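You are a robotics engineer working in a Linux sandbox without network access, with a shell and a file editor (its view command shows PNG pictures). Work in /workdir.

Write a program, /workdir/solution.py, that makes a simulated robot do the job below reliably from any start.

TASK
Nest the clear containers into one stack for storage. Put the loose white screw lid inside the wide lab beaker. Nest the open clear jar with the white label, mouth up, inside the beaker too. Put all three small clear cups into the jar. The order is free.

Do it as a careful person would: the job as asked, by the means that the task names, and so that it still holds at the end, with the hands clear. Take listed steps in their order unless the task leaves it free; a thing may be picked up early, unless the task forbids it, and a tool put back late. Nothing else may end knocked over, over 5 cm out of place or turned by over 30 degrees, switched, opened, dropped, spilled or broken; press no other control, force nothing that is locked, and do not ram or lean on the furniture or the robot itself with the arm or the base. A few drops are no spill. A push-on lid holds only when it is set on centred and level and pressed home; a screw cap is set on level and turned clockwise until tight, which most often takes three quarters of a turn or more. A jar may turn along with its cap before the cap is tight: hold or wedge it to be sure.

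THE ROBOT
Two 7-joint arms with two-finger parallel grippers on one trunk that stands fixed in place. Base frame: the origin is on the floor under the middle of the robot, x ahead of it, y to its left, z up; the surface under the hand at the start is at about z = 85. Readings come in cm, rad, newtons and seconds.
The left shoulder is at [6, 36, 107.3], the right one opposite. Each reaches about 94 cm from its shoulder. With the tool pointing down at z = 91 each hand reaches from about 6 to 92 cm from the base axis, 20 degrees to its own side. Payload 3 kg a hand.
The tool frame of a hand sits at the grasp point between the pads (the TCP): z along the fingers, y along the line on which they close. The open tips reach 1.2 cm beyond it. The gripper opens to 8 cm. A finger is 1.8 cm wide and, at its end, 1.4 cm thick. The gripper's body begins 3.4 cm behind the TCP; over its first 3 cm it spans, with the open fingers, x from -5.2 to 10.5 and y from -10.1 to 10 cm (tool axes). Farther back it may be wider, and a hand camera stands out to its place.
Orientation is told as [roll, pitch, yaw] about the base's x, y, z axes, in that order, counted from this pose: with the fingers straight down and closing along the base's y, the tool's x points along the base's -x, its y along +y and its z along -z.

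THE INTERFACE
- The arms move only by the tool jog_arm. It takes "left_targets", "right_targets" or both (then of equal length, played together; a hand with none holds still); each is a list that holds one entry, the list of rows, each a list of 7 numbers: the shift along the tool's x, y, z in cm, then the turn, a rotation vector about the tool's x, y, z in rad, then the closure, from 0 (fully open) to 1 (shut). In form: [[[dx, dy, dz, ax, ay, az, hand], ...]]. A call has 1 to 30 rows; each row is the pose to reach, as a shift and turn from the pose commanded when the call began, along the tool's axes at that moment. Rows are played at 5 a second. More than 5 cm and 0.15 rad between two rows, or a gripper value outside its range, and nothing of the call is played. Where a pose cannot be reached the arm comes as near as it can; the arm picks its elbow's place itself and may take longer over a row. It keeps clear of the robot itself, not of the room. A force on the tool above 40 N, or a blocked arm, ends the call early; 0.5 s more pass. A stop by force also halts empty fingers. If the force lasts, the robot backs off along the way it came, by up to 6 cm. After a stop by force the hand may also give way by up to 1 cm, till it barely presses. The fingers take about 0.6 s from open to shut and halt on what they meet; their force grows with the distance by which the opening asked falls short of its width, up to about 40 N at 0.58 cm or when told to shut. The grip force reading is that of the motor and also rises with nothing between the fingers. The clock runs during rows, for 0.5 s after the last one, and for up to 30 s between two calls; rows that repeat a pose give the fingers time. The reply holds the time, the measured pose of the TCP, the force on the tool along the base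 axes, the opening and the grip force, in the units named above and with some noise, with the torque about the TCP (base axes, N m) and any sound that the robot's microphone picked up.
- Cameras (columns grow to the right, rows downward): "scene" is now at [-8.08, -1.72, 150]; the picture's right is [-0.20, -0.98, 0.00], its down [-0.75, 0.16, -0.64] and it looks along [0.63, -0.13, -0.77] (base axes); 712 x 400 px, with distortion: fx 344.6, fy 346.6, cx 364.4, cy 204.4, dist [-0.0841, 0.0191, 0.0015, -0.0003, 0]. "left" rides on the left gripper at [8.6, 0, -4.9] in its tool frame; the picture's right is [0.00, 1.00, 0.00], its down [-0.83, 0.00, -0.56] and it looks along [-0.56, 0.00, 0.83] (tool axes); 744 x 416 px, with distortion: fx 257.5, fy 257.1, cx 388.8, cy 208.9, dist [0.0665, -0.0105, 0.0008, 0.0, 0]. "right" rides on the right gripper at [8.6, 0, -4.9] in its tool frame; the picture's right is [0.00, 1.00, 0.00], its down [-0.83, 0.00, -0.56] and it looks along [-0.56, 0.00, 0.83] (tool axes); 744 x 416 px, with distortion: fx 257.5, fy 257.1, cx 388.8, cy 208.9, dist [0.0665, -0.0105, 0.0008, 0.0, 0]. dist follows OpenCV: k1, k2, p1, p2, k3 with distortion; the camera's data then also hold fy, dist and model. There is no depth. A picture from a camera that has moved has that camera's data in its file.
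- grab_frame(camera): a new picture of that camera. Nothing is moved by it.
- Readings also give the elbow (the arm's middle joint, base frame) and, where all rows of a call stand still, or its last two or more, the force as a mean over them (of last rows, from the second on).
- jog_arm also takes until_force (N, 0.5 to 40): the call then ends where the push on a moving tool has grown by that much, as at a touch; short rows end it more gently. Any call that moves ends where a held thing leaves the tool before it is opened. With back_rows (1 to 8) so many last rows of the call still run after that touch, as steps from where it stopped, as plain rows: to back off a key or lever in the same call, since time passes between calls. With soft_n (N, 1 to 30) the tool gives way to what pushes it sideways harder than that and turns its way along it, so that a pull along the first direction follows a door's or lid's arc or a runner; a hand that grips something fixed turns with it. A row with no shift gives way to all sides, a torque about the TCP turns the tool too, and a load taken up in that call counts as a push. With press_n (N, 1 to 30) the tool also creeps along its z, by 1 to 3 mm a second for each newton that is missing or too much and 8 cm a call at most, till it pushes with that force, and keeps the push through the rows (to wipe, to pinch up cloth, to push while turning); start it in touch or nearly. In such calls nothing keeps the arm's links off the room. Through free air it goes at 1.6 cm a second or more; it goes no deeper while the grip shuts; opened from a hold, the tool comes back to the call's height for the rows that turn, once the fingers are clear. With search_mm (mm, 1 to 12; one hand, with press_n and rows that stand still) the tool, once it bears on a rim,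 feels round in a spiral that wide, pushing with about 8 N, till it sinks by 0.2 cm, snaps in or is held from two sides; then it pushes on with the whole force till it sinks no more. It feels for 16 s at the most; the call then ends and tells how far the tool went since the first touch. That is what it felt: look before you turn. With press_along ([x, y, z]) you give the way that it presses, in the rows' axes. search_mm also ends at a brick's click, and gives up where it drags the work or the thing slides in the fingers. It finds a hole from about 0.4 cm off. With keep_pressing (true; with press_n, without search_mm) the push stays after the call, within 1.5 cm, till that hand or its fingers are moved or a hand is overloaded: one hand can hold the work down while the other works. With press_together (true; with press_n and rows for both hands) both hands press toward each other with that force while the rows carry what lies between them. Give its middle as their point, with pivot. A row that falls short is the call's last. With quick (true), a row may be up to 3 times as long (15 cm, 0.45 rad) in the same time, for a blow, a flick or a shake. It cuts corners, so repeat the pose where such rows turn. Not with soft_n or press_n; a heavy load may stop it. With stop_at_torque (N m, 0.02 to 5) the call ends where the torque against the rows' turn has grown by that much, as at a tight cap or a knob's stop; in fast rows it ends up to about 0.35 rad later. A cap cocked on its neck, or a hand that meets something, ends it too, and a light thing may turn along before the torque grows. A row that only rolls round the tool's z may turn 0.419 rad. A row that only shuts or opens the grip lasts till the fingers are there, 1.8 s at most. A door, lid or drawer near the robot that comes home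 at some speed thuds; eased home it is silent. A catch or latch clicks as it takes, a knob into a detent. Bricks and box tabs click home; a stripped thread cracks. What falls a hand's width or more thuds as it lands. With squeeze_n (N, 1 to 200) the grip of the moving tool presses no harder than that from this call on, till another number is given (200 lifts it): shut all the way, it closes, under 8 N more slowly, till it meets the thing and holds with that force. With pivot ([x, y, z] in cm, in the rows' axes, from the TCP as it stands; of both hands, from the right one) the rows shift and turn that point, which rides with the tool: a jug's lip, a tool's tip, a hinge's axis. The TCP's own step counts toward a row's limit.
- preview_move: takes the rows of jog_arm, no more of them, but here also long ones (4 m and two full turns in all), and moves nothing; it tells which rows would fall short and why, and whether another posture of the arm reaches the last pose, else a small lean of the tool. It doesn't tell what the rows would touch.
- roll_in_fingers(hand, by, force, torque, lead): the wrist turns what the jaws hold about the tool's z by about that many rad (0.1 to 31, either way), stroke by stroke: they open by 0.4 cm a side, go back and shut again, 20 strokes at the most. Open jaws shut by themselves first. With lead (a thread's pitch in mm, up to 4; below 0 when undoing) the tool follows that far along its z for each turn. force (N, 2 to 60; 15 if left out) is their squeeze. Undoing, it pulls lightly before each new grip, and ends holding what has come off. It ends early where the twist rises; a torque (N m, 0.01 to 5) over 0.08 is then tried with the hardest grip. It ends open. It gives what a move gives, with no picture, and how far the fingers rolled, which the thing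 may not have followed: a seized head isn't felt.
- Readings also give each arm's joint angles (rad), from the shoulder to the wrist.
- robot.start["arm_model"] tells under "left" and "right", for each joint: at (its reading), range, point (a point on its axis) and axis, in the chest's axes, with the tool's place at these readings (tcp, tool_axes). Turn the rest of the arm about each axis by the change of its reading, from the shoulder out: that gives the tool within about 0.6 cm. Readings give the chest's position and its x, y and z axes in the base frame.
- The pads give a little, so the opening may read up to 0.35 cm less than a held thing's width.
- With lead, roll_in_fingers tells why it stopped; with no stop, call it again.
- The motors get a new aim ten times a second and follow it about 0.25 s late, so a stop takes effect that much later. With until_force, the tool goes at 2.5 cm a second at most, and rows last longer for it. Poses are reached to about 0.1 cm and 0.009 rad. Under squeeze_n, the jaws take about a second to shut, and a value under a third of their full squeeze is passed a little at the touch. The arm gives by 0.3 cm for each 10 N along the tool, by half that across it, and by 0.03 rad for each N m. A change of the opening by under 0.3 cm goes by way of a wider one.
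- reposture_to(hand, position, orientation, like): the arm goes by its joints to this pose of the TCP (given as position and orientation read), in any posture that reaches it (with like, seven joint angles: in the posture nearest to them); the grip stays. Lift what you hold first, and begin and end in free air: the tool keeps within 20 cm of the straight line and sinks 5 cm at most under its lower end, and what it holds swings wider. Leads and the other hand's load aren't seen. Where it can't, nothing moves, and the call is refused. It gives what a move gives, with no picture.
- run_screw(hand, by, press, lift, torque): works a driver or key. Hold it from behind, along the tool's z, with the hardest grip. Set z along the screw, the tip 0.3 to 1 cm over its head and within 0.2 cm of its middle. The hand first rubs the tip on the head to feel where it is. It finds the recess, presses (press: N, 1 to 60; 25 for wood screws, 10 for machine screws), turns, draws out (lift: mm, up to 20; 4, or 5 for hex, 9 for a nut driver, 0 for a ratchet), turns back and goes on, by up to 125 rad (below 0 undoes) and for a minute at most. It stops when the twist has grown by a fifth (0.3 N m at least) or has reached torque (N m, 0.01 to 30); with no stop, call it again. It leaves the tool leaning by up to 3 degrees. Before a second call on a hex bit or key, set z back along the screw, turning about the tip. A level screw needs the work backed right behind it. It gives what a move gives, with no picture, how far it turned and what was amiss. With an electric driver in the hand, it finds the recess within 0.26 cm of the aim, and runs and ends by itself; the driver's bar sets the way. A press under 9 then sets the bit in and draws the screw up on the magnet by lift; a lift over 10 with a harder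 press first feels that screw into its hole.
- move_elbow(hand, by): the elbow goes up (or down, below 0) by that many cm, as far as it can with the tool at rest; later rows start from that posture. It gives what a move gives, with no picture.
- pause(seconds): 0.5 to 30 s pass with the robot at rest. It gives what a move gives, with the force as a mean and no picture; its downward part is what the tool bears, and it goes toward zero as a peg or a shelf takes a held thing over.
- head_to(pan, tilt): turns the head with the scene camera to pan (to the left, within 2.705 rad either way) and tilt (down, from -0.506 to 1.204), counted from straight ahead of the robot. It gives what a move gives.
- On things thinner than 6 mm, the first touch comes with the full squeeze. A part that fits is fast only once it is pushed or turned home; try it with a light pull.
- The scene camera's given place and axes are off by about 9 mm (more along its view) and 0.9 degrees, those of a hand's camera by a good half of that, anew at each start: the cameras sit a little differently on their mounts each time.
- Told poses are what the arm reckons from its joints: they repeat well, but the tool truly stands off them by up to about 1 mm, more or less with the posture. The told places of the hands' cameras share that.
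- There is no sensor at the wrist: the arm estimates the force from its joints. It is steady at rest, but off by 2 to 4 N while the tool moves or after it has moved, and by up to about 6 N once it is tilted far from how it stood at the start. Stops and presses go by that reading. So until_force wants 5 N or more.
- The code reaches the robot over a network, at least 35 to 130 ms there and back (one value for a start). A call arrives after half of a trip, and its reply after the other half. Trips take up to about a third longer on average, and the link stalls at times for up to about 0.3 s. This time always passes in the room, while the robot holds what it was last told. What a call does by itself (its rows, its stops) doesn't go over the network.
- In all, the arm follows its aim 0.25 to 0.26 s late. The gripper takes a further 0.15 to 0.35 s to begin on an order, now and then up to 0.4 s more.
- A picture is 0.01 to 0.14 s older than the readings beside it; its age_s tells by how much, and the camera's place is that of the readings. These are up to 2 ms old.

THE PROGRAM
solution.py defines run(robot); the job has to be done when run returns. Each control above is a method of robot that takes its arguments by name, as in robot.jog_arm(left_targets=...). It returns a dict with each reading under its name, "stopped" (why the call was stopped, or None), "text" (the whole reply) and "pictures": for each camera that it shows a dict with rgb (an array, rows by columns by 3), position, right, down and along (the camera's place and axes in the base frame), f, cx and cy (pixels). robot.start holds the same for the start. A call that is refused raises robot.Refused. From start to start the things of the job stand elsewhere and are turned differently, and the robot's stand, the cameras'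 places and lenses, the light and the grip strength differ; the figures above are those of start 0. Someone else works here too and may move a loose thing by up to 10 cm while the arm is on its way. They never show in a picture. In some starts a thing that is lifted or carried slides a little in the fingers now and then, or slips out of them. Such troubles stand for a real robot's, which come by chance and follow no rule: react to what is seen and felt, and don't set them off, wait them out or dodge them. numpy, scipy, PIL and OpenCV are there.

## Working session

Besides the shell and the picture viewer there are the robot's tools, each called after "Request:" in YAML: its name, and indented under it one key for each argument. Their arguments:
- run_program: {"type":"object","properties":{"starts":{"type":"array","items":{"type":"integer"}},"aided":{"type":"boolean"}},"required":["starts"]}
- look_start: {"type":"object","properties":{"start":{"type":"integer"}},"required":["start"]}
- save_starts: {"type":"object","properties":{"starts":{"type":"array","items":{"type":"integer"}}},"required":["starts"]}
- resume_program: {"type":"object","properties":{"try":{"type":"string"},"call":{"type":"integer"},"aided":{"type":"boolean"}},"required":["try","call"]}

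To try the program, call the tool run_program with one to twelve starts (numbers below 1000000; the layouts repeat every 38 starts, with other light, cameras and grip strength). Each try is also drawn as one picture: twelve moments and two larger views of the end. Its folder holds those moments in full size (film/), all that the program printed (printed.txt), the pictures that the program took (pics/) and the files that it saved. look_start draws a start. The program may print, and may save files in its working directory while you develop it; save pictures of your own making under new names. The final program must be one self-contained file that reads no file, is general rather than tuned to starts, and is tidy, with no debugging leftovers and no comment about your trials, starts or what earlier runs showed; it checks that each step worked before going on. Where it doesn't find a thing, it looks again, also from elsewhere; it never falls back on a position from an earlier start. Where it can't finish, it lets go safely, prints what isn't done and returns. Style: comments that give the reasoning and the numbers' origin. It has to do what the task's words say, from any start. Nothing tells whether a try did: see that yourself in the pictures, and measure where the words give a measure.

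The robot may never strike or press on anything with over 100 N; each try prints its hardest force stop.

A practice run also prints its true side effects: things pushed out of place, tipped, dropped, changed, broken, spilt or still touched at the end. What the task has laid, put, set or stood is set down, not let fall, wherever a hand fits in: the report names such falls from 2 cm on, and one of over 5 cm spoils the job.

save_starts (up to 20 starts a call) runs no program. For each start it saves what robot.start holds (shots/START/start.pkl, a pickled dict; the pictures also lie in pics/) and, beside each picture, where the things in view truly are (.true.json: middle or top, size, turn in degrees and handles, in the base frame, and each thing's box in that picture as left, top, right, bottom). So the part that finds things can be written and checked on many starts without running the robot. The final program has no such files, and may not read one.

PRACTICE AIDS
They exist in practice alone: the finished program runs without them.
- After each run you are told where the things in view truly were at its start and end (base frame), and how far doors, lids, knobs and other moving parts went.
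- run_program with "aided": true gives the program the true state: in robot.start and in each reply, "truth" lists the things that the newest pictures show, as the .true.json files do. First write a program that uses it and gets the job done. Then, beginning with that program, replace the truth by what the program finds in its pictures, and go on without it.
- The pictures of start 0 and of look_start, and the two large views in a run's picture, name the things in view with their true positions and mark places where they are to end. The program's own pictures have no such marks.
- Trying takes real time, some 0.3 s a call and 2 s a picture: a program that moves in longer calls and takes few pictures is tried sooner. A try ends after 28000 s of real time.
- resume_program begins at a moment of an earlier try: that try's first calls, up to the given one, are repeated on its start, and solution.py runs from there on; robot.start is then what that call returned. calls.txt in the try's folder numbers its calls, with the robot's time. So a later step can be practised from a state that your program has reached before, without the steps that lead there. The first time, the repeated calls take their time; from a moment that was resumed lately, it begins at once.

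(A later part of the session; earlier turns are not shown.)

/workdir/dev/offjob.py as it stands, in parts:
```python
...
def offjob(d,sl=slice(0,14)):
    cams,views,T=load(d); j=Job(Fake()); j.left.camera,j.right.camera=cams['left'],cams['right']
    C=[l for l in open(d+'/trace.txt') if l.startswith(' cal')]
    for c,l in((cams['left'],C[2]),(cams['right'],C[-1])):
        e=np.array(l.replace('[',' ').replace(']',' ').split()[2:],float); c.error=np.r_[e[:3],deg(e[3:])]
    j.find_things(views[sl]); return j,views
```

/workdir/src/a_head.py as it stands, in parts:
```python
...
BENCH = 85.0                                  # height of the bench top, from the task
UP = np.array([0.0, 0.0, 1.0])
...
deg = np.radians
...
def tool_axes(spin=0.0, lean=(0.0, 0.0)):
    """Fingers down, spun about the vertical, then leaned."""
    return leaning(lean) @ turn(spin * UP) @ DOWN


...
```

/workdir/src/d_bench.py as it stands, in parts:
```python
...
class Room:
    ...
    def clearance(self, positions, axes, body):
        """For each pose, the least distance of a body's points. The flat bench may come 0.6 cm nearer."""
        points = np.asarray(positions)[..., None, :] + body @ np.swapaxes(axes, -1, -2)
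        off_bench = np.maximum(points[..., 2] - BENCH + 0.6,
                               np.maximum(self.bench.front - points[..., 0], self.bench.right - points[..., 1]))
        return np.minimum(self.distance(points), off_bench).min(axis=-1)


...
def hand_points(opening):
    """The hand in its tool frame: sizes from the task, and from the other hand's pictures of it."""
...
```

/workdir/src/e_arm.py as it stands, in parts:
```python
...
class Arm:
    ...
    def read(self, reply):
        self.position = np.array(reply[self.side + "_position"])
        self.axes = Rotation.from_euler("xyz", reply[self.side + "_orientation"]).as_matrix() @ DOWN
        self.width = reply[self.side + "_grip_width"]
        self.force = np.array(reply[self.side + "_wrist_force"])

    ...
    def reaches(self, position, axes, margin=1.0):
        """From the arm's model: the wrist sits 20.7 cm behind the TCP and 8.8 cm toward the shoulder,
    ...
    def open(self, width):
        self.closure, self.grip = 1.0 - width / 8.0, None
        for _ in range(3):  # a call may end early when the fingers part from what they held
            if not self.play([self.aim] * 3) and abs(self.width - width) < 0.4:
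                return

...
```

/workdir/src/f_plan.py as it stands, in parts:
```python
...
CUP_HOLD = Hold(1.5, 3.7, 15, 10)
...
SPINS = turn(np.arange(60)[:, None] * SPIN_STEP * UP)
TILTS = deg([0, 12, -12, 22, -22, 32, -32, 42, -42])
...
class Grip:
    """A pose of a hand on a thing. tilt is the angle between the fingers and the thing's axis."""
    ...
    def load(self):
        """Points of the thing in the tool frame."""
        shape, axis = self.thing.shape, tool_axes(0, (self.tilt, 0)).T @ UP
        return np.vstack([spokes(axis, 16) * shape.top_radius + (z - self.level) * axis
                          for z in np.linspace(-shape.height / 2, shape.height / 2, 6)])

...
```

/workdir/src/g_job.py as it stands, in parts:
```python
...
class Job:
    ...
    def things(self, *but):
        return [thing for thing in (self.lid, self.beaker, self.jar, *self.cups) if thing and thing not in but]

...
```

```bash
cd /workdir && cat dev/shim.py dev/hooks.py dev/build.py dev/off.py dev/offjob.py dev/t13.py dev/sub.py dev/mont.py dev/lay.py; ls runs | tail -8; ls runs/056_start15
```

```text
# ======== debug shim
import pickle,time
class D: views=[]; truth={}; arm=None; quiet=False; T=[]
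NAMES={'lid':'lid','lab beaker':'beaker','nozzle tip jar':'jar','purge cup':'cup'}
def _look(self):
    self.play([self.aim]); r=self.robot.grab_frame(camera=self.side); p=r['pictures'][self.side]
    D.T=r.get('truth') or []; D.views.append((self.side,p,D.T,(self.position,self.axes,self.width)))
    for t in D.T: D.truth[(t['name'],tuple(t['centre']))]=t
    return View(p,self.camera,self.position,self.axes,self.width)
Arm.look=_look
def near(thing,T=None):
    c=[t for t in (T if T is not None else D.T) if NAMES.get(t['name'])==thing.shape.name]
    return min(c,key=lambda t:np.linalg.norm(thing.centre-t['centre'])) if c else None
def err(thing,T=None):
    t=near(thing,T)
    return '%s(%.0f,%.0f)'%(thing.shape.name[0],*thing.centre[:2])+('' if t is None else 'e%+.0f%+.0f%+.0f'%tuple((thing.centre-t['centre'])*100))
def peek(arm):
    if AIDED: D.T=arm.robot.grab_frame(camera=arm.side).get('truth') or []
def stack(job):
    J=near(job.jar)
    if not J: return ''
    G=leaning((0,job.jar_lean)); C=sorted(((G.T@(np.array(t['centre'])-J['centre'])+[0,0,89.4],t) for t in D.T if t['name']=='purge cup' and np.linalg.norm(np.array(t['centre'])-J['centre'])<9 and t['centre'][2]>87.3),key=lambda e:e[0][2])
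    return 'J%d/%d '%(J['tilt'],J['yaw']%30)+'|'.join('%+.0f%+.0f %.1f t%s y%d'%(*(c[:2]*10),c[2],t['tilt'],t['yaw']%36) for c,t in C)
def hook(cls,name,after=None,before=None):
    f=getattr(cls,name)
    def g(*a,**k):
        if before: before(*a,**k)
        r=f(*a,**k)
        if after: after(r,*a,**k)
        return r
    setattr(cls,name,g)
AIDED=False
TR=open('trace.txt','w'); _play=Arm.play
def play(a,poses,**k):
    import sys
    r=_play(a,poses,**k); f=sys._getframe(1); n=[]
    while f and len(n)<3:
        if f.f_code.co_name not in('g','try_move','move','play'): n.append(f.f_code.co_name)
        f=f.f_back
    sp,l=spin_and_lean(a.axes)
    print(a.robot.calls,a.side[0],'%.2f %.2f %.2f s%.0f l%.0f,%.0f w%.2f f%.0f,%.0f,%.0f'%(*a.position,*np.degrees([sp,*l]),a.width,*a.force),'<'.join(n),(r or '')[:60],file=TR,flush=True)
    return r
Arm.play=play
class Counted:
    def __init__(s,r): s.r=r; s.calls=0; s.start=r.start; s.Refused=r.Refused
    def __getattr__(s,n):
        def f(**k): s.calls+=1; return getattr(s.r,n)(**k)
        return f
exec(HOOKS)
_run=run
def run(robot):
    global AIDED
    AIDED='truth' in robot.start
    try: _run(Counted(robot))
    finally: pickle.dump(D.views,open('views.pkl','wb'))
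hook(Job,'take_stock',lambda r,j:print('stock',' '.join(err(t,list(D.truth.values()))+'s%.2f'%t.score for t in j.things()),'%.1f %.1f'%(j.bench.front,j.bench.right)),lambda j:D.truth.clear())
hook(Job,'find_again',lambda r,j,a,t:print(' again',a.side[0],err(t),'off%.1f'%r))
def _t(g,j,t,*a,**k):
    if g:
        peek(g.arm); n=near(t); s=np.degrees(spin_and_lean(g.axes)[0]); P=360/max(g.hold.flats,1)
        print(' took',t.shape.name,'spin%.0f tilt%.0f w%.2f'%(s,np.degrees(g.tilt),g.arm.width),'' if n is None else 'x%+.2f y%+.2f yaw%+.0f'%(*(g.arm.axes.T@(n['centre']-g.arm.position)-[g.aside,0,0])[:2],wrap(n['yaw']-s-(15 if t.shape is JAR else 0),P)))
hook(Job,'take',_t)
hook(Job,'measure_mouth',lambda r,j:print(' mouth',err(j.jar),stack(j)))
def _d(r,j,*a): peek(j.right); print(' in',stack(j))
hook(Job,'drop_in',_d)

_cal=calibrate
def calibrate(c,v,t): _cal(c,v,t); D.cal=getattr(D,'cal',[])+[c.error.copy()]; print(' cal',len(v),np.round(c.error[:3],2),np.round(np.degrees(c.error[3:]),2),file=TR)
import glob,sys
s=''.join(open(f).read() for f in sorted(glob.glob('/workdir/src/*.py')))
if len(sys.argv)>1: s+='\nHOOKS=%r\n'%''.join(open('/workdir/dev/%s.py'%h).read() for h in sys.argv[1:])+open('/workdir/dev/shim.py').read()
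open('/workdir/solution.py','w').write(s); compile(s,'s','exec')
import pickle,glob,sys,time,os,warnings
warnings.simplefilter('ignore')
os.chdir('/workdir')
for f in sorted(glob.glob('src/[a-f]_*.py')): exec(compile(open(f).read(),f,'exec'))
def load(d):
    V=pickle.load(open(d+'/views.pkl','rb')); cams={'left':Camera(),'right':Camera()}
    views=[View(p,cams[h],*pose) for h,p,t,pose in V]; T={}
    for v,x in zip(views,V): v.rgb=x[1]['rgb']; v.truth=x[2]
    for h,p,t,pose in V:
        for k in t: T[(k['name'],tuple(k['centre']))]=k
    for c in cams.values(): learn_mat(c,[v for v in views if v.camera is c][:6])
    N={'lid':'lid','lab beaker':'beaker','nozzle tip jar':'jar','purge cup':'cup'}; TT={}
    for k in T.values():
        if k['name'] in N and k['centre'][2]<95: TT.setdefault(N[k['name']],[]).append(np.array(k['centre']))
    return cams,views,TT
exec(open('/workdir/dev/off.py').read()); exec(compile(open('src/g_job.py').read(),'g','exec'))
class Fake:
    start={h+k:v for h,s in(('left',1),('right',-1)) for k,v in(('_position',[45,38*s,120]),('_orientation',[0,0,0]),('_grip_width',8),('_wrist_force',[0,0,0]))}
    def preview_move(s,**k): return {'text':''}
def offjob(d,sl=slice(0,14)):
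    cams,views,T=load(d); j=Job(Fake()); j.left.camera,j.right.camera=cams['left'],cams['right']
    C=[l for l in open(d+'/trace.txt') if l.startswith(' cal')]
    for c,l in((cams['left'],C[2]),(cams['right'],C[-1])):
        e=np.array(l.replace('[',' ').replace(']',' ').split()[2:],float); c.error=np.r_[e[:3],deg(e[3:])]
    j.find_things(views[sl]); return j,views
exec(open('/workdir/dev/offjob.py').read())
j,views=offjob('runs/056_start15',slice(-14,None)); j.squared=j.jar.centre.copy()
for cup in j.cups:
    print(cup.centre,[g.centre[:2] for g in j.cup_places(cup)])
    room=j.room(cup)
    for a in j.arms: print(a.side,[np.round(Grip(a,cup,CUP_HOLD,t).best_spin(room).merit,1) for t in TILTS])
room=j.room(cup,left_hand_at=j.squared)
places = grid((j.bench.front + 4, j.bench.front + 20), (j.bench.right + 5, 16), 2.0, 87)
print(np.round(room.distance(places)).astype(int))
def sub(f,pairs):
    f='/workdir/src/'+f; s=open(f).read()
    for a,b in pairs:
        if isinstance(a,tuple):
            i=s.index(a[0]); j=s.index(a[1],i) if a[1] else len(s); s=s[:i]+b+s[j:]
        else:
            assert a in s,(f,a); s=s.replace(a,b)
    open(f,'w').write(s)
import cv2,numpy as np,glob,sys
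d=sys.argv[1]; a=int(sys.argv[2]); n=int(sys.argv[3]); cols=int(sys.argv[4]) if len(sys.argv)>4 else 2
pat=sys.argv[5] if len(sys.argv)>5 else '*'
fs=sorted(f for f in glob.glob(d+'/pics/'+pat+'.png') if not f.split('/')[-1].startswith('000'))
print(len(fs)); fs=fs[a:a+n] if a>=0 else fs[a:][:n]
W=1488//cols; H=W*416//744
ims=[]
for f in fs:
    im=cv2.resize(cv2.imread(f),(W,H),interpolation=cv2.INTER_AREA); cv2.putText(im,f.split('/')[-1],(3,14),0,.5,(0,255,255),1); ims.append(im)
while len(ims)%cols: ims.append(ims[0]*0)
cv2.imwrite('v/m.png',np.vstack([np.hstack(ims[i:i+cols]) for i in range(0,len(ims),cols)]))
import json,pickle,numpy as np
def layout(s):
    th={}
    for c in ['scene','left','right']:
        for t in json.load(open(f'/workdir/shots/{s}/pics/000_{c}.true.json'))['things']: th[(t['name'],tuple(t['centre']))]=t
    return list(th.values())
if __name__=='__main__':
  for s in range(28):
    T=layout(s); f=lambda n:' '.join('(%.0f,%.0f)'%tuple(t['centre'][:2]) for t in T if t['name']==n and t['centre'][2]<96)
    print(s,'L',f('lid'),'B',f('lab beaker'),'J',f('nozzle tip jar'),'C',f('purge cup'))
051_start19
052_start19
053_start19
054_start19
055_start15
055_start19
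056_start15
056_start57
calls.txt
film
film.png
pics
printed.txt
solution.py
trace.txt
views.pkl
```

```bash
cd /workdir && python3 dev/lay.py; ls shots/15 shots/15/pics; cat shots/15/pics/*scene*.true.json | head -c 3000
```

```text
0 L (66,-8) B (64,3) J (63,16) C (71,13) (72,-24) (73,-13)
1 L (71,2) B (74,16) J (80,-6) C (78,1) (89,-6) (89,4)
2 L (61,-8) B (63,4) J (67,14) C (74,1) (66,-22) (61,-39)
3 L (66,-8) B (66,24) J (66,12) C (74,-8) (77,5) (70,-22)
4 L (66,-8) B (74,1) J (73,-9) C (69,14) (70,-17) (85,-5)
5 L (66,-3) B (72,22) J (82,7) C (74,-2) (73,-23) (62,5)
6 L (71,2) B (83,4) J (76,33) C (77,20) (94,-28) (70,-13)
7 L (61,-8) B (75,-7) J (66,11) C (58,6) (63,-30) (79,-35)
8 L (71,2) B (72,20) J (89,-6) C (77,-1) (89,2) (76,-12)
9 L (66,2) B (75,14) J (77,2) C (68,22) (85,-29) (73,-20)
10 L (61,2) B (68,32) J (70,12) C (75,4) (79,-25) (57,-18)
11 L (61,-8) B (65,20) J (77,7) C (58,0) (85,-22) (71,-5)
12 L (71,-3) B (76,10) J (68,22) C (78,-1) (77,-19) (70,-15)
13 L (61,2) B (72,10) J (58,20) C (69,20) (65,-24) (76,-2)
14 L (66,-8) B (80,3) J (70,14) C (81,-10) (89,-30) (70,-23)
15 L (71,-3) B (76,11) J (87,9) C (86,2) (81,-33) (89,-12)
16 L (66,-8) B (72,6) J (71,15) C (79,-5) (84,-15) (66,-20)
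17 L (71,-8) B (73,9) J (77,18) C (78,-7) (71,-36) (71,-22)
18 L (71,-3) B (74,20) J (85,8) C (83,-1) (71,-31) (77,-12)
19 L (61,-8) B (60,13) J (64,3) C (68,-7) (65,-25) (59,-26)
20 L (61,-3) B (61,19) J (69,-8) C (75,-2) (73,-30) (60,-23)
21 L (66,2) B (65,22) J (80,-3) C (72,8) (70,-15) (68,-24)
22 L (71,-8) B (74,1) J (69,16) C (85,-11) (74,-20) (73,-34)
23 L (71,-3) B (72,17) J (82,7) C (83,-1) (86,-10) (68,-26)
24 L (66,-3) B (68,23) J (81,8) C (78,-5) (70,-23) (76,-30)
25 L (61,-3) B (68,26) J (68,14) C (60,17) (72,-9) (58,-12)
26 L (71,-3) B (76,7) J (78,16) C (79,-1) (71,-26) (68,-34)
27 L (66,-3) B (64,28) J (76,8) C (63,7) (83,-4) (75,-12)
shots/15:
pics
start.pkl

shots/15/pics:
000_left.json
000_left.png
000_left.true.json
000_right.json
000_right.png
000_right.true.json
000_scene.json
000_scene.png
000_scene.true.json
{"time_s": 0.0, "things": [{"name": "lid", "centre": [71.0, -3.0, 85.7], "size": [5.2, 5.2, 1.5], "yaw": -90.0, "tilt": 0, "foot_top_z": [85.0, 86.5], "box": [352, 216, 368, 229]}, {"name": "lab beaker", "centre": [75.6, 10.7, 89.7], "size": [7.5, 7.1, 9.5], "yaw": 45.0, "tilt": 0, "foot_top_z": [85.0, 94.5], "box": [307, 189, 330, 223]}, {"name": "nozzle tip jar", "centre": [87.0, 9.0, 89.4], "size": [5.6, 5.6, 8.8], "yaw": -90.0, "tilt": 0, "foot_top_z": [85.0, 93.8], "box": [318, 174, 334, 201]}, {"name": "purge cup", "centre": [86.0, 2.2, 87.0], "size": [4.0, 3.8, 4.0], "yaw": -144.0, "tilt": 0, "foot_top_z": [85.0, 89.0], "box": [339, 187, 350, 201]}, {"name": "purge cup", "centre": [80.6, -32.7, 87.0], "size": [4.0, 3.8, 4.0], "yaw": -17.0, "tilt": 0, "foot_top_z": [85.0, 89.0], "box": [435, 193, 447, 207]}, {"name": "purge cup", "centre": [88.6, -11.8, 87.0], "size": [4.0, 3.8, 4.0], "yaw": -15.0, "tilt": 0, "foot_top_z": [85.0, 89.0],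 "box": [376, 182, 386, 196]}, {"name": "nozzle tip", "centre": [84.0, 24.5, 86.5], "size": [0.9, 0.9, 3.1], "yaw": -90.0, "tilt": 0, "foot_top_z": [85.0, 88.1]}, {"name": "nozzle tip", "centre": [84.0, 28.0, 86.5], "size": [0.9, 0.9, 3.1], "yaw": -90.0, "tilt": 0, "foot_top_z": [85.0, 88.1]}, {"name": "nozzle tip", "centre": [84.0, 21.0, 86.5], "size": [0.9, 0.9, 3.1], "yaw": -90.0, "tilt": 0, "foot_top_z": [85.0, 88.1]}]}
```

```bash
cd /workdir && python3 dev/mont.py runs/056_start15 0 6 2 && python3 - <<'E'
import pickle
V=pickle.load(open('/workdir/runs/056_start15/views.pkl','rb'))
T={}
for h,p,t,pose in V[:14]:
    for k in t: T[(k['name'],tuple(k['centre']))]=k
for k in T.values(): print(k['name'],k['centre'],k['size'],k['yaw'])
E
```

```text
231
lid [71.0, -3.0, 85.7] [5.2, 5.2, 1.5] -90.0
lab beaker [75.6, 10.7, 89.7] [7.5, 7.1, 9.5] 45.0
nozzle tip jar [87.0, 9.0, 89.4] [5.6, 5.6, 8.8] -90.0
purge cup [86.0, 2.2, 87.0] [4.0, 3.8, 4.0] -144.0
purge cup [80.6, -32.7, 87.0] [4.0, 3.8, 4.0] -17.0
purge cup [88.6, -11.8, 87.0] [4.0, 3.8, 4.0] -15.0
nozzle tip [84.0, 28.0, 86.5] [0.9, 0.9, 3.1] -90.0
nozzle tip [84.0, 24.5, 86.5] [0.9, 0.9, 3.1] -90.0
nozzle tip [84.0, 21.0, 86.5] [0.9, 0.9, 3.1] -90.0
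nozzle tip [84.0, 17.5, 86.5] [0.9, 0.9, 3.1] -90.0
lot card [77.0, 55.0, 85.0] [10.5, 7.4, 0.0] -86.0Traceback (most recent call last):
  File "<stdin>", line 6, in <module>
KeyError: 'size'
```

View /workdir/v/m.png

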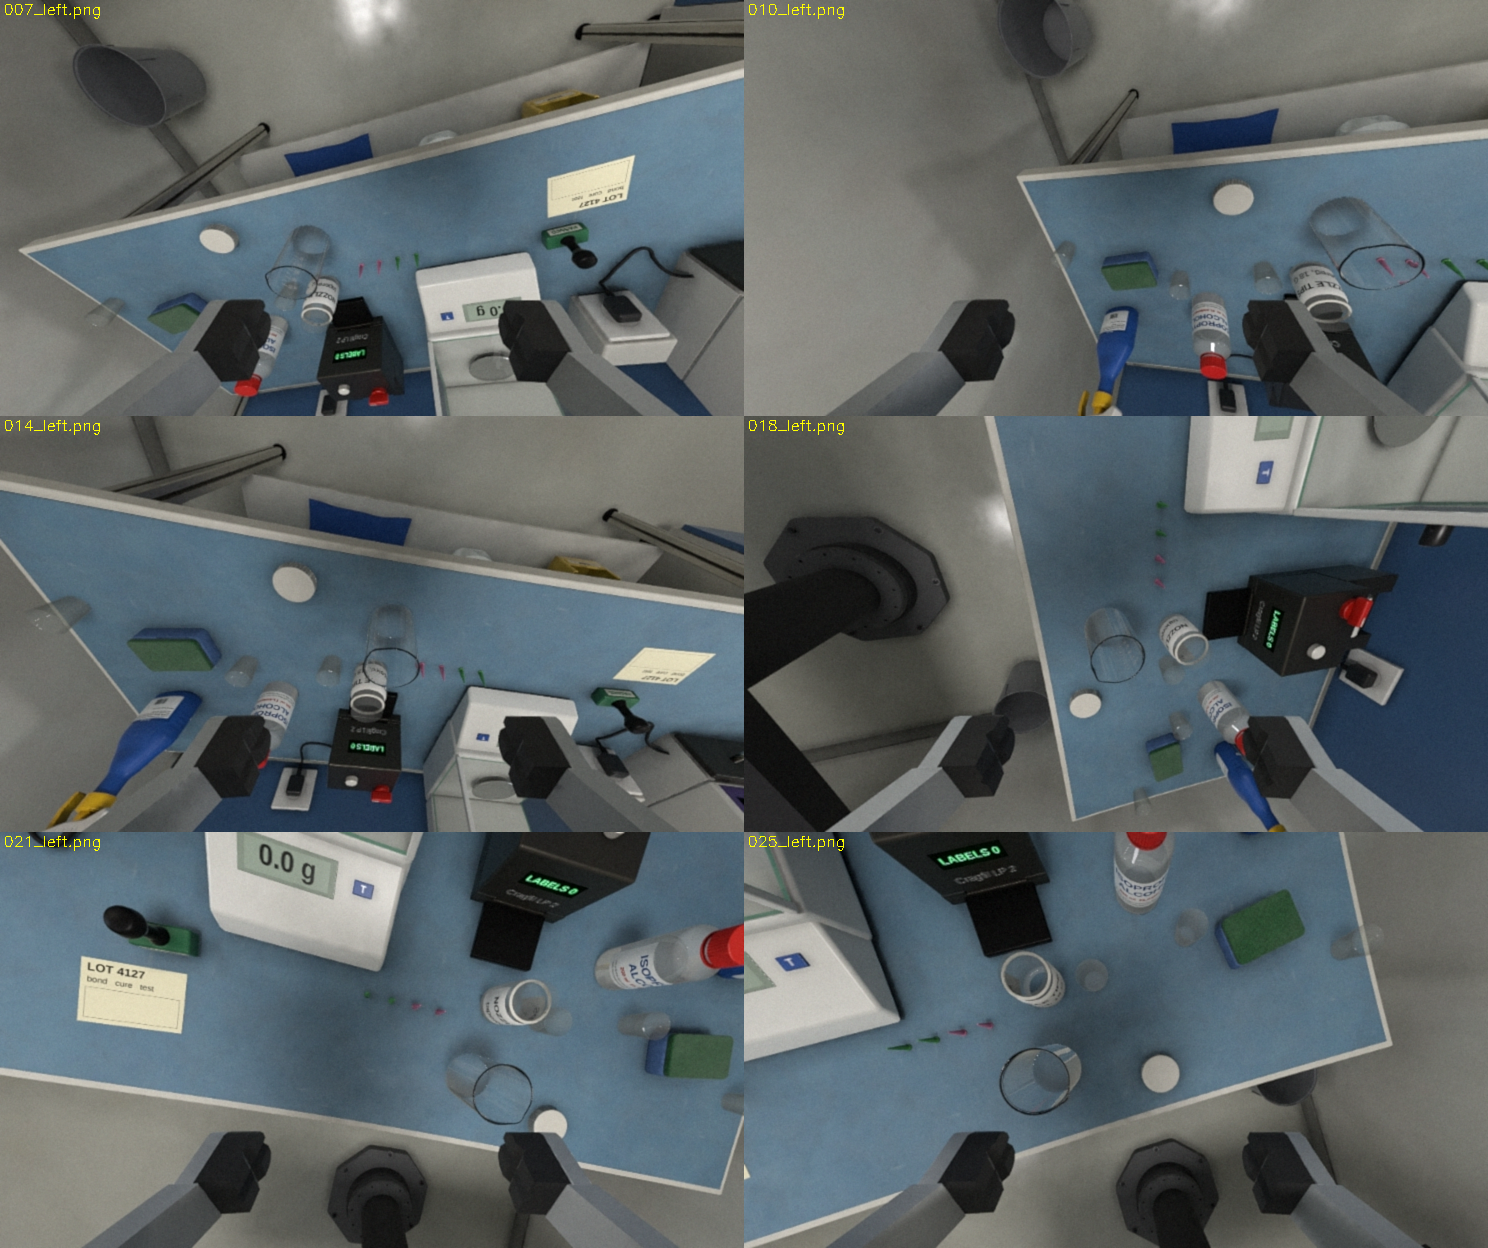

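```bash
cd /workdir && cat > dev/t14.py <<'E'
exec(open('/workdir/dev/offjob.py').read())
j,views=offjob('runs/056_start15',slice(-14,None)); j.squared=j.jar.centre.copy()
for t in j.things(): print(t.shape.name,t.centre.round(1),round(t.score,2))
H=j.bench.heights-BENCH
im=cv2.applyColorMap(np.clip(H*8,0,255).astype(np.uint8),cv2.COLORMAP_JET)[::-1,::-1]
im=cv2.resize(im,None,fx=4,fy=4,interpolation=cv2.INTER_NEAREST)
for t in j.things(): cv2.circle(im,(int((62-t.centre[1])*8+2),int((112-t.centre[0])*8+2)),int(t.shape.top_radius*8),(255,255,255),1)
cv2.imwrite('v/h.png',im)
for cup in j.cups:
    room=j.room(cup); print('cup',cup.centre.round(1))
    for a in j.arms:
      for tilt in TILTS:
        g=Grip(a,cup,CUP_HOLD,tilt); axes=SPINS@tool_axes(0,(tilt,0))
        r0=a.reaches(g.position,axes); r1=a.reaches(g.position+12*UP,axes)
        c=room.clearance(g.position,axes,hand_points(g.opening+.4))
        print(a.side,'%3.0f'%np.degrees(tilt),'reach',r0.sum(),r1.sum(),'clear max %.1f'%c.max(),'both %.1f'%(c[r0].max() if r0.any() else -9),'%.1f'%(c[r0&r1].max() if (r0&r1).any() else -9))
E
python3 dev/t14.py
```

```text
lid [75.6 10.7 86.2] 0.65
beaker [75.7 10.9 89.8] 0.48
jar [98.8 15.6 89.4] 0.28
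cup [86.2  2.5 87. ] 0.84
cup [ 88.7 -11.7  87. ] 0.76
cup [94.7 -6.2 87. ] 0.48
cup [86.2  2.5 87. ]
left   0 reach 0 0 clear max 0.0 both -9.0 -9.0
left  12 reach 0 0 clear max 0.0 both -9.0 -9.0
left -12 reach 0 0 clear max 0.0 both -9.0 -9.0
left  22 reach 3 0 clear max 0.0 both 0.0 -9.0
left -22 reach 3 0 clear max 0.0 both 0.0 -9.0
left  32 reach 14 13 clear max 0.7 both 0.0 0.0
left -32 reach 10 9 clear max 0.0 both 0.0 0.0
left  42 reach 17 17 clear max 0.5 both 0.0 0.0
left -42 reach 11 11 clear max 0.0 both 0.0 0.0
right   0 reach 0 0 clear max 0.0 both -9.0 -9.0
right  12 reach 0 0 clear max 0.0 both -9.0 -9.0
right -12 reach 0 0 clear max 0.0 both -9.0 -9.0
right  22 reach 0 0 clear max 0.0 both -9.0 -9.0
right -22 reach 0 0 clear max 0.0 both -9.0 -9.0
right  32 reach 6 5 clear max 0.7 both 0.0 0.0
right -32 reach 5 5 clear max 0.0 both 0.0 0.0
right  42 reach 13 13 clear max 0.5 both 0.0 0.0
right -42 reach 9 9 clear max 0.0 both 0.0 0.0
cup [ 88.7 -11.7  87. ]
left   0 reach 0 0 clear max 0.0 both -9.0 -9.0
left  12 reach 0 0 clear max 0.0 both -9.0 -9.0
left -12 reach 0 0 clear max 0.0 both -9.0 -9.0
left  22 reach 0 0 clear max 0.0 both -9.0 -9.0
left -22 reach 0 0 clear max 0.0 both -9.0 -9.0
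left  32 reach 0 0 clear max 0.0 both -9.0 -9.0
left -32 reach 0 0 clear max 0.0 both -9.0 -9.0
left  42 reach 0 0 clear max 0.0 both -9.0 -9.0
left -42 reach 0 0 clear max 0.0 both -9.0 -9.0
right   0 reach 0 0 clear max 0.0 both -9.0 -9.0
right  12 reach 0 0 clear max 0.0 both -9.0 -9.0
right -12 reach 0 0 clear max 0.0 both -9.0 -9.0
right  22 reach 9 4 clear max 0.0 both 0.0 0.0
right -22 reach 7 4 clear max 0.0 both 0.0 0.0
right  32 reach 16 15 clear max 0.0 both 0.0 0.0
right -32 reach 11 10 clear max 0.0 both 0.0 0.0
right  42 reach 19 18 clear max 0.0 both 0.0 0.0
right -42 reach 12 12 clear max 0.0 both 0.0 0.0
cup [94.7 -6.2 87. ]
left   0 reach 0 0 clear max 0.0 both -9.0 -9.0
left  12 reach 0 0 clear max 0.0 both -9.0 -9.0
left -12 reach 0 0 clear max 0.0 both -9.0 -9.0
left  22 reach 0 0 clear max 0.0 both -9.0 -9.0
left -22 reach 0 0 clear max 0.0 both -9.0 -9.0
left  32 reach 0 0 clear max 0.0 both -9.0 -9.0
left -32 reach 0 0 clear max 0.0 both -9.0 -9.0
left  42 reach 0 0 clear max 0.0 both -9.0 -9.0
left -42 reach 0 0 clear max 0.0 both -9.0 -9.0
right   0 reach 0 0 clear max 0.0 both -9.0 -9.0
right  12 reach 0 0 clear max 0.0 both -9.0 -9.0
right -12 reach 0 0 clear max 0.0 both -9.0 -9.0
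right  22 reach 0 0 clear max 0.0 both -9.0 -9.0
right -22 reach 0 0 clear max 0.0 both -9.0 -9.0
right  32 reach 0 0 clear max 0.0 both -9.0 -9.0
right -32 reach 0 0 clear max 0.0 both -9.0 -9.0
right  42 reach 0 0 clear max 0.0 both -9.0 -9.0
right -42 reach 0 0 clear max 0.0 both -9.0 -9.0
```

View /workdir/v/h.png

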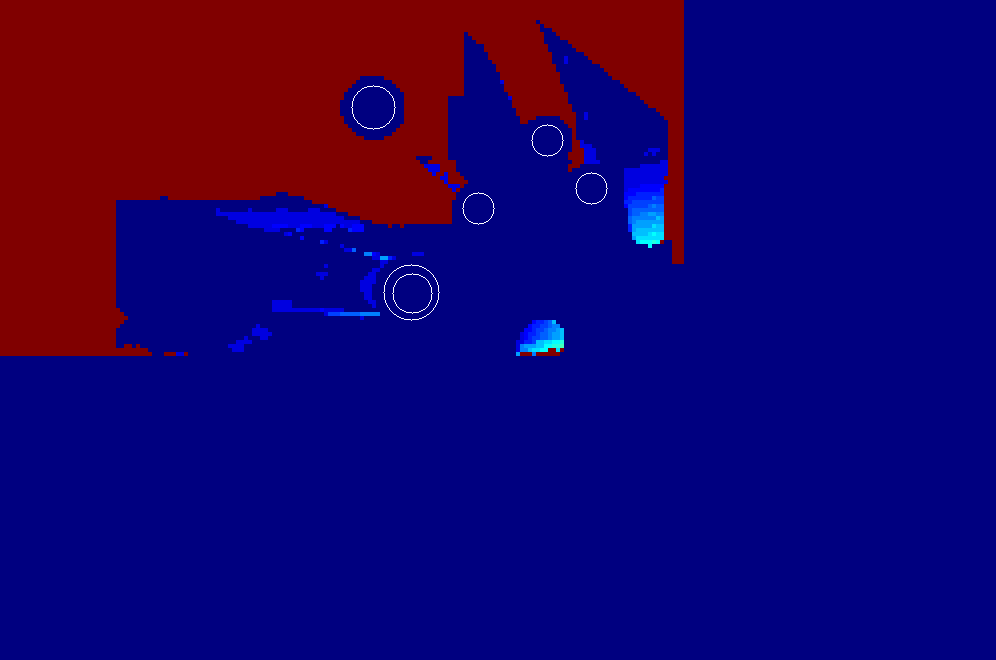

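```bash
cd /workdir && python3 - <<'E'
import pickle,numpy as np
V=pickle.load(open('/workdir/runs/056_start15/views.pkl','rb'))
print([ (i,h) for i,(h,p,t,pose) in enumerate(V) if h=='left' and abs(pose[0][1]-30)<3 and abs(pose[0][0]-58)<3])
E
sed -i 's/slice(-14,None)/slice(0,14)/' dev/t14.py; python3 dev/t14.py | grep -v 'reach 0 0'
```

```text
[(0, 'left'), (64, 'left'), (116, 'left'), (170, 'left')]
lid [71.1 -2.9 85.8] 0.76
beaker [75.7 10.8 89.8] 0.7
jar [87.   9.1 89.4] 0.74
cup [ 88.8 -11.8  87. ] 0.82
cup [86.1  2.3 87. ] 0.75
cup [ 80.8 -32.7  87. ] 0.58
cup [ 88.8 -11.8  87. ]
right  22 reach 9 3 clear max 0.5 both 0.5 0.5
right -22 reach 7 3 clear max 0.5 both 0.0 0.0
right  32 reach 16 15 clear max 0.0 both 0.0 0.0
right -32 reach 11 10 clear max 0.0 both 0.0 0.0
right  42 reach 19 18 clear max 0.0 both 0.0 0.0
right -42 reach 12 12 clear max 0.0 both 0.0 0.0
cup [86.1  2.3 87. ]
left  22 reach 1 0 clear max 1.0 both 0.0 -9.0
left -22 reach 1 0 clear max 1.0 both 0.0 -9.0
left  32 reach 14 13 clear max 0.0 both 0.0 0.0
left -32 reach 10 9 clear max 0.0 both 0.0 0.0
left  42 reach 17 17 clear max 0.0 both 0.0 0.0
left -42 reach 11 11 clear max 0.0 both 0.0 0.0
right  32 reach 7 6 clear max 0.0 both 0.0 0.0
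right -32 reach 6 5 clear max 0.0 both 0.0 0.0
right  42 reach 13 13 clear max 0.0 both 0.0 0.0
right -42 reach 9 9 clear max 0.0 both 0.0 0.0
cup [ 80.8 -32.7  87. ]
right   0 reach 50 50 clear max 3.1 both 3.1 3.1
right  12 reach 50 41 clear max 3.1 both 3.1 3.1
right -12 reach 50 36 clear max 3.1 both 3.1 3.1
right  22 reach 39 37 clear max 3.1 both 3.1 3.1
right -22 reach 32 28 clear max 3.1 both 3.1 3.1
right  32 reach 37 36 clear max 3.1 both 3.1 3.1
right -32 reach 28 26 clear max 3.1 both 3.1 3.1
right  42 reach 35 34 clear max 3.1 both 3.1 3.1
right -42 reach 25 24 clear max 3.1 both 3.1 3.1
```

View /workdir/v/h.png

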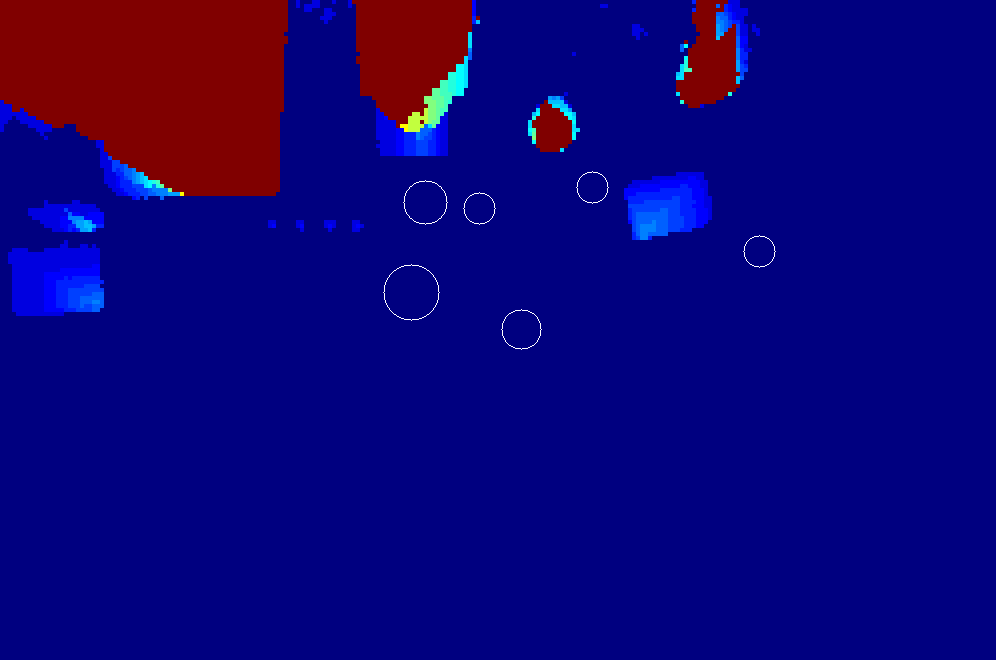

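```bash
cd /workdir && cat > dev/t14.py <<'E'
exec(open('/workdir/dev/offjob.py').read())
j,views=offjob('runs/056_start15',slice(64,78)); j.squared=j.jar.centre.copy()
for t in j.things(): print(t.shape.name,t.centre.round(1),round(t.score,2))
H=j.bench.heights; c=j.bench.cells
m=(c[...,0]>80)&(c[...,0]<92)&(c[...,1]<-15)&(c[...,1]>-28); print(np.percentile(H[m&(H>85)]-85,[5,25,50,75,100]))
for cut in (0,1):
  if cut: H[m]=np.minimum(H[m],88.3)
  for cup in j.cups:
    room=j.room(cup); print('cup',cup.centre.round(1))
    for a in j.arms:
      for tilt in deg([17,22,27,32,37,42,52,-17,-22,-27,-32,-37,-42,-52]):
        g=Grip(a,cup,CUP_HOLD,tilt); axes=SPINS@tool_axes(0,(tilt,0))
        r0=a.reaches(g.position,axes); r1=a.reaches(g.position+12*UP,axes)
        cl=room.clearance(g.position,axes,hand_points(g.opening+.4))
        if r0.any() and cl[r0].max()>0: print(a.side,'%3.0f'%np.degrees(tilt),'reach',r0.sum(),r1.sum(),'clear max %.1f'%cl.max(),'both %.1f'%(cl[r0].max() if r0.any() else -9),'%.1f'%(cl[r0&r1].max() if (r0&r1).any() else -9))
E
python3 dev/t14.py; python3 - <<'E'
import pickle
V=pickle.load(open('/workdir/runs/056_start15/views.pkl','rb'))
T={}
for h,p,t,pose in V[:14]:
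    for k in t: T[(k['name'],str(k.get('centre')))]=k
for k in T.values():
    if k['name'] not in('lid','lab beaker','nozzle tip jar','purge cup','nozzle tip'): print({a:b for a,b in k.items() if a!='box'})
E
```

```text
lid [75.6 10.8 86.2] 0.63
beaker [75.7 10.8 89.8] 0.67
jar [69.7 -5.6 89.4] 0.65
cup [ 88.8 -11.7  87. ] 0.81
cup [86.1  2.3 87. ] 0.8
[3. 4. 5. 6. 8.]
cup [ 88.8 -11.7  87. ]
right  22 reach 9 3 clear max 0.5 both 0.5 0.5
right  27 reach 14 12 clear max 0.5 both 0.5 0.5
right  32 reach 16 15 clear max 0.5 both 0.5 0.5
cup [86.1  2.3 87. ]
left  27 reach 11 9 clear max 1.6 both 1.6 1.6
left  32 reach 14 13 clear max 1.0 both 1.0 1.0
left -22 reach 1 0 clear max 2.2 both 1.6 -9.0
left -27 reach 8 7 clear max 1.6 both 1.6 1.6
left -32 reach 10 9 clear max 1.0 both 1.0 1.0
cup [ 88.8 -11.7  87. ]
right  22 reach 9 3 clear max 1.6 both 1.6 1.1
right  27 reach 14 12 clear max 1.1 both 1.1 1.1
right  32 reach 16 15 clear max 1.1 both 1.1 1.1
right  37 reach 18 17 clear max 0.7 both 0.7 0.7
right  42 reach 19 18 clear max 0.5 both 0.5 0.5
right -27 reach 10 9 clear max 1.5 both 0.5 0.5
right -32 reach 11 10 clear max 1.5 both 0.5 0.5
right -37 reach 12 11 clear max 1.0 both 0.5 0.5
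right -42 reach 12 12 clear max 0.7 both 0.7 0.7
right -52 reach 13 13 clear max 0.5 both 0.5 0.5
cup [86.1  2.3 87. ]
left  27 reach 11 9 clear max 1.6 both 1.6 1.6
left  32 reach 14 13 clear max 1.0 both 1.0 1.0
left -22 reach 1 0 clear max 2.2 both 1.6 -9.0
left -27 reach 8 7 clear max 1.6 both 1.6 1.6
left -32 reach 10 9 clear max 1.0 both 1.0 1.0
{'name': 'lot card', 'centre': [77.0, 55.0, 85.0], 'size': [10.5, 7.4, 0.0], 'yaw': -86.0, 'tilt': 0, 'foot_top_z': [85.0, 85.0]}
{'name': 'lab balance tare button', 'centre': [94.4, 31.0, 91.1], 'handles': [[94.4, 31.0, 91.2]], 'moves': 'slides', 'axis': [0.38, 0.0, -0.93], 'now': -0.0, 'shut_open': [0.0, 0.2]}
{'name': 'pre-inked stamp', 'centre': [84.5, 52.0, 88.7], 'size': [6.0, 2.9, 7.5], 'yaw': -85.0, 'tilt': 0, 'foot_top_z': [85.0, 92.5]}
{'name': 'sponge', 'centre': [86.0, -21.0, 86.6], 'corners': [[89.7, -24.9, 85.3], [88.2, -16.1, 85.3], [82.3, -17.1, 85.3], [83.8, -25.9, 86.7]], 'top_z': 88.2}
{'name': 'alcohol bottle', 'centre': [96.0, -7.0, 91.4], 'size': [6.2, 6.2, 12.8], 'yaw': -90.0, 'tilt': 0, 'foot_top_z': [85.0, 97.8]}
{'name': 'lab balance side door', 'centre': [106.3, 26.8, 104.2], 'handles': [[100.8, 25.2, 104.7]], 'moves': 'slides', 'axis': [1.0, 0.0, 0.0], 'now': 0.0, 'shut_open': [0.0, 10.8]}
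{'name': 'white print button', 'centre': [104.0, 8.5, 96.6], 'handles': [[104.0, 8.5, 97.1]], 'moves': 'slides', 'axis': [0.0, 0.0, -1.0], 'now': -0.0, 'shut_open': [0.0, 0.4]}
{'name': 'printer power switch', 'centre': [107.5, 14.5, 97.0], 'handles': [[107.5, 14.5, 97.6]], 'moves': 'turns', 'axis': [0.0, 0.0, -1.0], 'pivot': [107.5, 14.5, 96.0], 'now': 90.0, 'shut_open': [0.0, 90.0]}
{'name': 'balance pan', 'centre': [106.5, 37.0, 94.3], 'size': [9.0, 9.0, 1.6], 'yaw': -90.0, 'tilt': 0, 'foot_top_z': [93.5, 95.1]}
{'name': 'degreaser spray bottle trigger', 'centre': [103.0, -29.9, 103.0], 'handles': [[103.3, -30.5, 102.5]], 'moves': 'turns', 'axis': [0.94, 0.34, 0.0], 'pivot': [102.9, -29.5, 105.3], 'now': -0.0, 'shut_open': [0.0, 20.0]}
{'name': 'degreaser spray bottle', 'centre': [102.0, -27.0, 96.2], 'size': [9.9, 5.2, 22.5], 'yaw': 110.0, 'tilt': 0, 'foot_top_z': [85.0, 107.5]}
```

```bash
cd /workdir && grep -n "press_n" dev/e*.py dev/lean*.py dev/two.py dev/base*.py | cut -c1-230 | head -30; ls runs | tr '\n' ' '; cat runs/056_start57/printed.txt; grep -n "drop_in\|press_home" runs/056_start57/trace.txt | cut -c1-130 | head -50
```

```text
dev/e14.py:12:        r=b.jog(h,rows,press_n=F,pivot=[0,0,3.2]); b.pr('F %s amp %s f=%s'%(F,amp,r[h+'_wrist_force']))
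dev/e17.py:18:        r=b.jog(h,rows,press_n=5,pivot=[0,0,float(max(2,z-93.5))]); b.pr('f=%s'%(r[h+'_wrist_force'],))
dev/e18.py:7:    r=b.jog(h,[[0,0,0,*map(float,ax*T*i/5),1.] for i in range(1,6)],press_n=3,pivot=piv()); b.pr('tilt f=%s'%(r[h+'_wrist_force'],))
dev/e18.py:13:        r=b.jog(h,rows,press_n=4,pivot=piv()); b.pr('f=%s'%(r[h+'_wrist_force'],))
dev/e18.py:15:    r=b.jog(h,[[0,0,0,*map(float,-ax*T*i/5),1.] for i in range(1,6)],press_n=4,pivot=piv()); b.pr('back f=%s'%(r[h+'_wrist_force'],))
dev/e19.py:14:        r=b.jog(h,wob(amp),press_n=F,pivot=[0,0,3.5]); b.pr('F %s amp %s f=%s'%(F,amp,r[h+'_wrist_force'],))
dev/e21.py:16:        r=b.jog(h,wob(amp),press_n=F,pivot=[0,0,float(max(2,z-93.5))]); b.pr('F %s amp %.3f f=%s'%(F,amp,r[h+'_wrist_force'],))
dev/e22.py:36:        r=b.jog(h,wob(amp),press_n=F,pivot=[0,0,float(max(2,z-93.5))]); b.pr('F %s/%.3f f=%s'%(F,amp,r[h+'_wrist_force'][2],))
dev/e23.py:12:    t([[0,0,0,0,0,0,0]]*5,'press',press_n=4); print(b.last['text'][:400])
dev/e24.py:34:            r=b.jog(wob(amp),press_n=F,pivot=[0,0,float(z-93.5)]); b.pr('F %s/%.3f f=%s'%(F,amp,b.f()[2],))
dev/base2.py:21:        elif 'press_n' in k:
003_start0 004_start0 005_start0 006_start0 007_start0 008_start0 009_start0 010_start0 010_start3 011_start0 012_start0 013_start0 014_start0 015_start0 016_start0 017_start0 018_start0 019_start0 020_start0 021_start0 022_start0 023_start0 024_start0 025_start0 026_start114 026_start38 026_start76 027_start0 028_start114 028_start152 028_start38 028_start76 029_start190 029_start228 029_start266 029_start304 029_start342 030_start0 031_start19 032_start57 033_start57 034_start133 034_start171 034_start209 034_start247 034_start95 035_start133 035_start171 035_start209 035_start247 035_start95 036_start247 037_start133 037_start171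 037_start209 037_start247 037_start95 038_start171 039_start133 040_start19 041_start19 042_start285 042_start323 042_start361 042_start399 042_start437 042_start475 043_start171 044_start133 045_start285 045_start323 045_start361 045_start475 045_start513 045_start551 046_start15 047_start15 048_start15 048_start2 048_start25 048_start6 049_start19 050_start19 051_start19 052_start19 053_start19 054_start19 055_start15 055_start19 056_start15 056_start57 stock l(61,-8)e-2-1+5s0.80 b(60,13)e+17-1+5s0.81 j(64,3)e-4+1+0s0.73 c(65,-25)e-1-7+0s0.85 c(68,-7)e+1-0+0s0.82 c(59,-26)e-0-8+0s0.74 55.4 -41.7
 again l l(61,-8)e+4-1+5 off0.1
 took lid spin24 tilt0 w5.18 x+0.03 y+0.02 yaw-114
 again l b(60,13)e+17+1+5 off0.0
 again r j(64,3)e-0-7+0 off0.1
 took jar spin82 tilt0 w5.38 x-0.07 y+0.01 yaw+0
 again r c(68,-7)e+1+4+0 off0.0
 took cup spin6 tilt-22 w3.58 x-0.72 y+0.03 yaw+0
 again r j(60,-3)e+2-1+0 off0.0
 mouth j(60,-4)e-2+4+2 J13/15 
 again r c(65,-25)e+2+3+0 off0.1
 took cup spin-1 tilt0 w3.55 x+0.01 y+0.04 yaw+0
 in J13/15 -2-7 87.6 t6 y9
 mouth j(60,-4)e-4+4+4 J13/15 -2-7 87.6 t6 y9
 again r c(59,-26)e-1+7+0 off0.2
 took cup spin68 tilt0 w3.55 x+0.18 y-0.02 yaw+0
 in J13/15 -2-7 87.6 t5 y9|-1-3 90.3 t4 y15
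 mouth j(60,-3)e-6+2+0 J0/15 -2-7 87.6 t8 y9|-1-3 90.3 t9 y15
 again r c(71,-11)e-5+8+0 off0.1
 took cup spin146 tilt0 w3.55 x+0.01 y-0.02 yaw-0
 in J0/15 +0-1 87.4 t0 y9|+0+0 90.1 t1 y14|+0+0 92.6 t0 y14
 again l j(60,-3)e+0+4+0 off0.0
 took jar spin-0 tilt0 w4.45 x+0.00 y-0.02 yaw+0
 again l b(60,13)e+23-5+5 off0.1
stock b(60,13)e+17-3+5s0.72 j(60,13)e-1-6+0s0.61 55.4 -41.7
Done.
202:237 r 64.93 -25.11 101.42 s-1 l0,0 w3.55 f2,-1,-1 travel<drop_in<cups_into_jar 
203:238 r 59.72 -5.87 101.50 s18 l-0,10 w3.55 f1,-2,-0 travel<drop_in<cups_into_jar 
204:239 r 59.70 -5.87 99.81 s18 l-0,10 w3.55 f1,1,-1 travel<drop_in<cups_into_jar 
205:240 r 59.70 -5.87 98.75 s18 l-0,10 w3.55 f1,-1,0 move_exactly<drop_in<cups_into_jar 
206:241 r 59.70 -5.87 98.76 s18 l-0,10 w3.55 f1,-1,0 move_exactly<drop_in<cups_into_jar 
207:242 r 59.70 -5.87 98.89 s18 l-0,10 w3.55 f1,-1,-0 move_exactly<drop_in<cups_into_jar 
208:243 r 59.70 -5.27 95.91 s18 l-0,7 w3.55 f2,1,0 feel<drop_in<cups_into_jar 
209:244 r 59.69 -5.30 95.82 s18 l-0,7 w3.55 f2,1,0 move_exactly<drop_in<cups_into_jar 
210:245 r 59.74 -5.20 95.93 s18 l-0,7 w3.55 f2,-0,0 move_exactly<drop_in<cups_into_jar 
211:246 r 59.74 -5.20 95.93 s18 l-0,7 w5.15 f2,0,0 open<drop_in<cups_into_jar 
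212:247 r 59.66 -5.64 99.15 s18 l-0,7 w5.15 f2,-2,-1 drop_in<cups_into_jar<work 
247:287 r 58.79 -26.08 101.46 s69 l-0,0 w3.55 f3,-2,-1 travel<drop_in<cups_into_jar 
248:288 r 59.62 -5.91 101.56 s18 l-0,10 w3.55 f0,-2,-1 travel<drop_in<cups_into_jar 
249:289 r 59.64 -5.84 99.84 s18 l-0,10 w3.55 f1,-1,-1 travel<drop_in<cups_into_jar 
250:290 r 59.66 -5.85 98.84 s18 l-0,10 w3.55 f-0,-0,1 move_exactly<drop_in<cups_into_jar 
251:291 r 59.56 -5.22 95.93 s18 l-0,7 w3.55 f2,-1,-0 feel<drop_in<cups_into_jar 
252:292 r 59.56 -5.24 95.89 s18 l-0,7 w3.55 f2,-1,-0 move_exactly<drop_in<cups_into_jar 
253:293 r 59.56 -5.24 95.89 s18 l-0,7 w5.15 f2,-1,-0 open<drop_in<cups_into_jar 
254:294 r 59.61 -5.61 99.17 s18 l-0,7 w5.15 f3,-2,-3 drop_in<cups_into_jar<work 
290:335 r 71.34 -10.60 101.44 s146 l-0,0 w3.55 f0,-1,0 travel<drop_in<cups_into_jar 
291:336 r 59.77 -3.07 101.52 s19 l0,0 w3.55 f2,1,0 travel<drop_in<cups_into_jar 
292:337 r 59.77 -3.03 99.49 s18 l-0,0 w3.55 f1,-1,0 travel<drop_in<cups_into_jar 
293:338 r 59.80 -3.06 98.54 s18 l-0,0 w3.55 f0,-1,1 move_exactly<drop_in<cups_into_jar 
294:339 r 59.74 -2.99 95.49 s18 l-0,0 w3.55 f2,-1,-0 feel<drop_in<cups_into_jar 
295:340 r 59.74 -3.00 95.45 s18 l-0,0 w3.55 f2,-1,-1 move_exactly<drop_in<cups_into_jar 
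296:341 r 59.74 -3.00 95.46 s18 l-0,0 w3.55 f2,-1,-0 move_exactly<drop_in<cups_into_jar 
297:342 r 59.70 -3.11 95.57 s18 l-0,0 w3.55 f2,0,-1 move_exactly<drop_in<cups_into_jar 
298:343 r 59.76 -3.11 95.51 s18 l-0,0 w3.55 f1,0,-1 move_exactly<drop_in<cups_into_jar 
299:344 r 59.75 -3.10 95.51 s18 l-0,0 w5.15 f1,-0,-1 open<drop_in<cups_into_jar 
300:345 r 59.74 -3.05 98.73 s18 l-0,0 w5.15 f2,-2,-1 drop_in<cups_into_jar<work 
301:346 r 59.75 -3.07 98.75 s18 l-0,0 w2.56 f2,-2,-0 open<press_home<drop_in 
302:347 r 59.75 -3.07 98.75 s18 l-0,0 w2.56 f2,-2,-0 move_exactly<press_home<drop_in 
303:348 r 59.71 -3.04 96.02 s18 l-0,0 w2.56 f2,-1,0 feel<press_home<drop_in stopped in row 12 (right hand): the force on the tool 
304:349 r 59.90 -2.94 95.82 s18 l0,0 w2.56 f1,-2,14 press_home<drop_in<cups_into_jar 
305:350 r 59.71 -2.96 98.92 s18 l-0,0 w2.56 f2,-1,-2 shift<press_home<drop_in 
```

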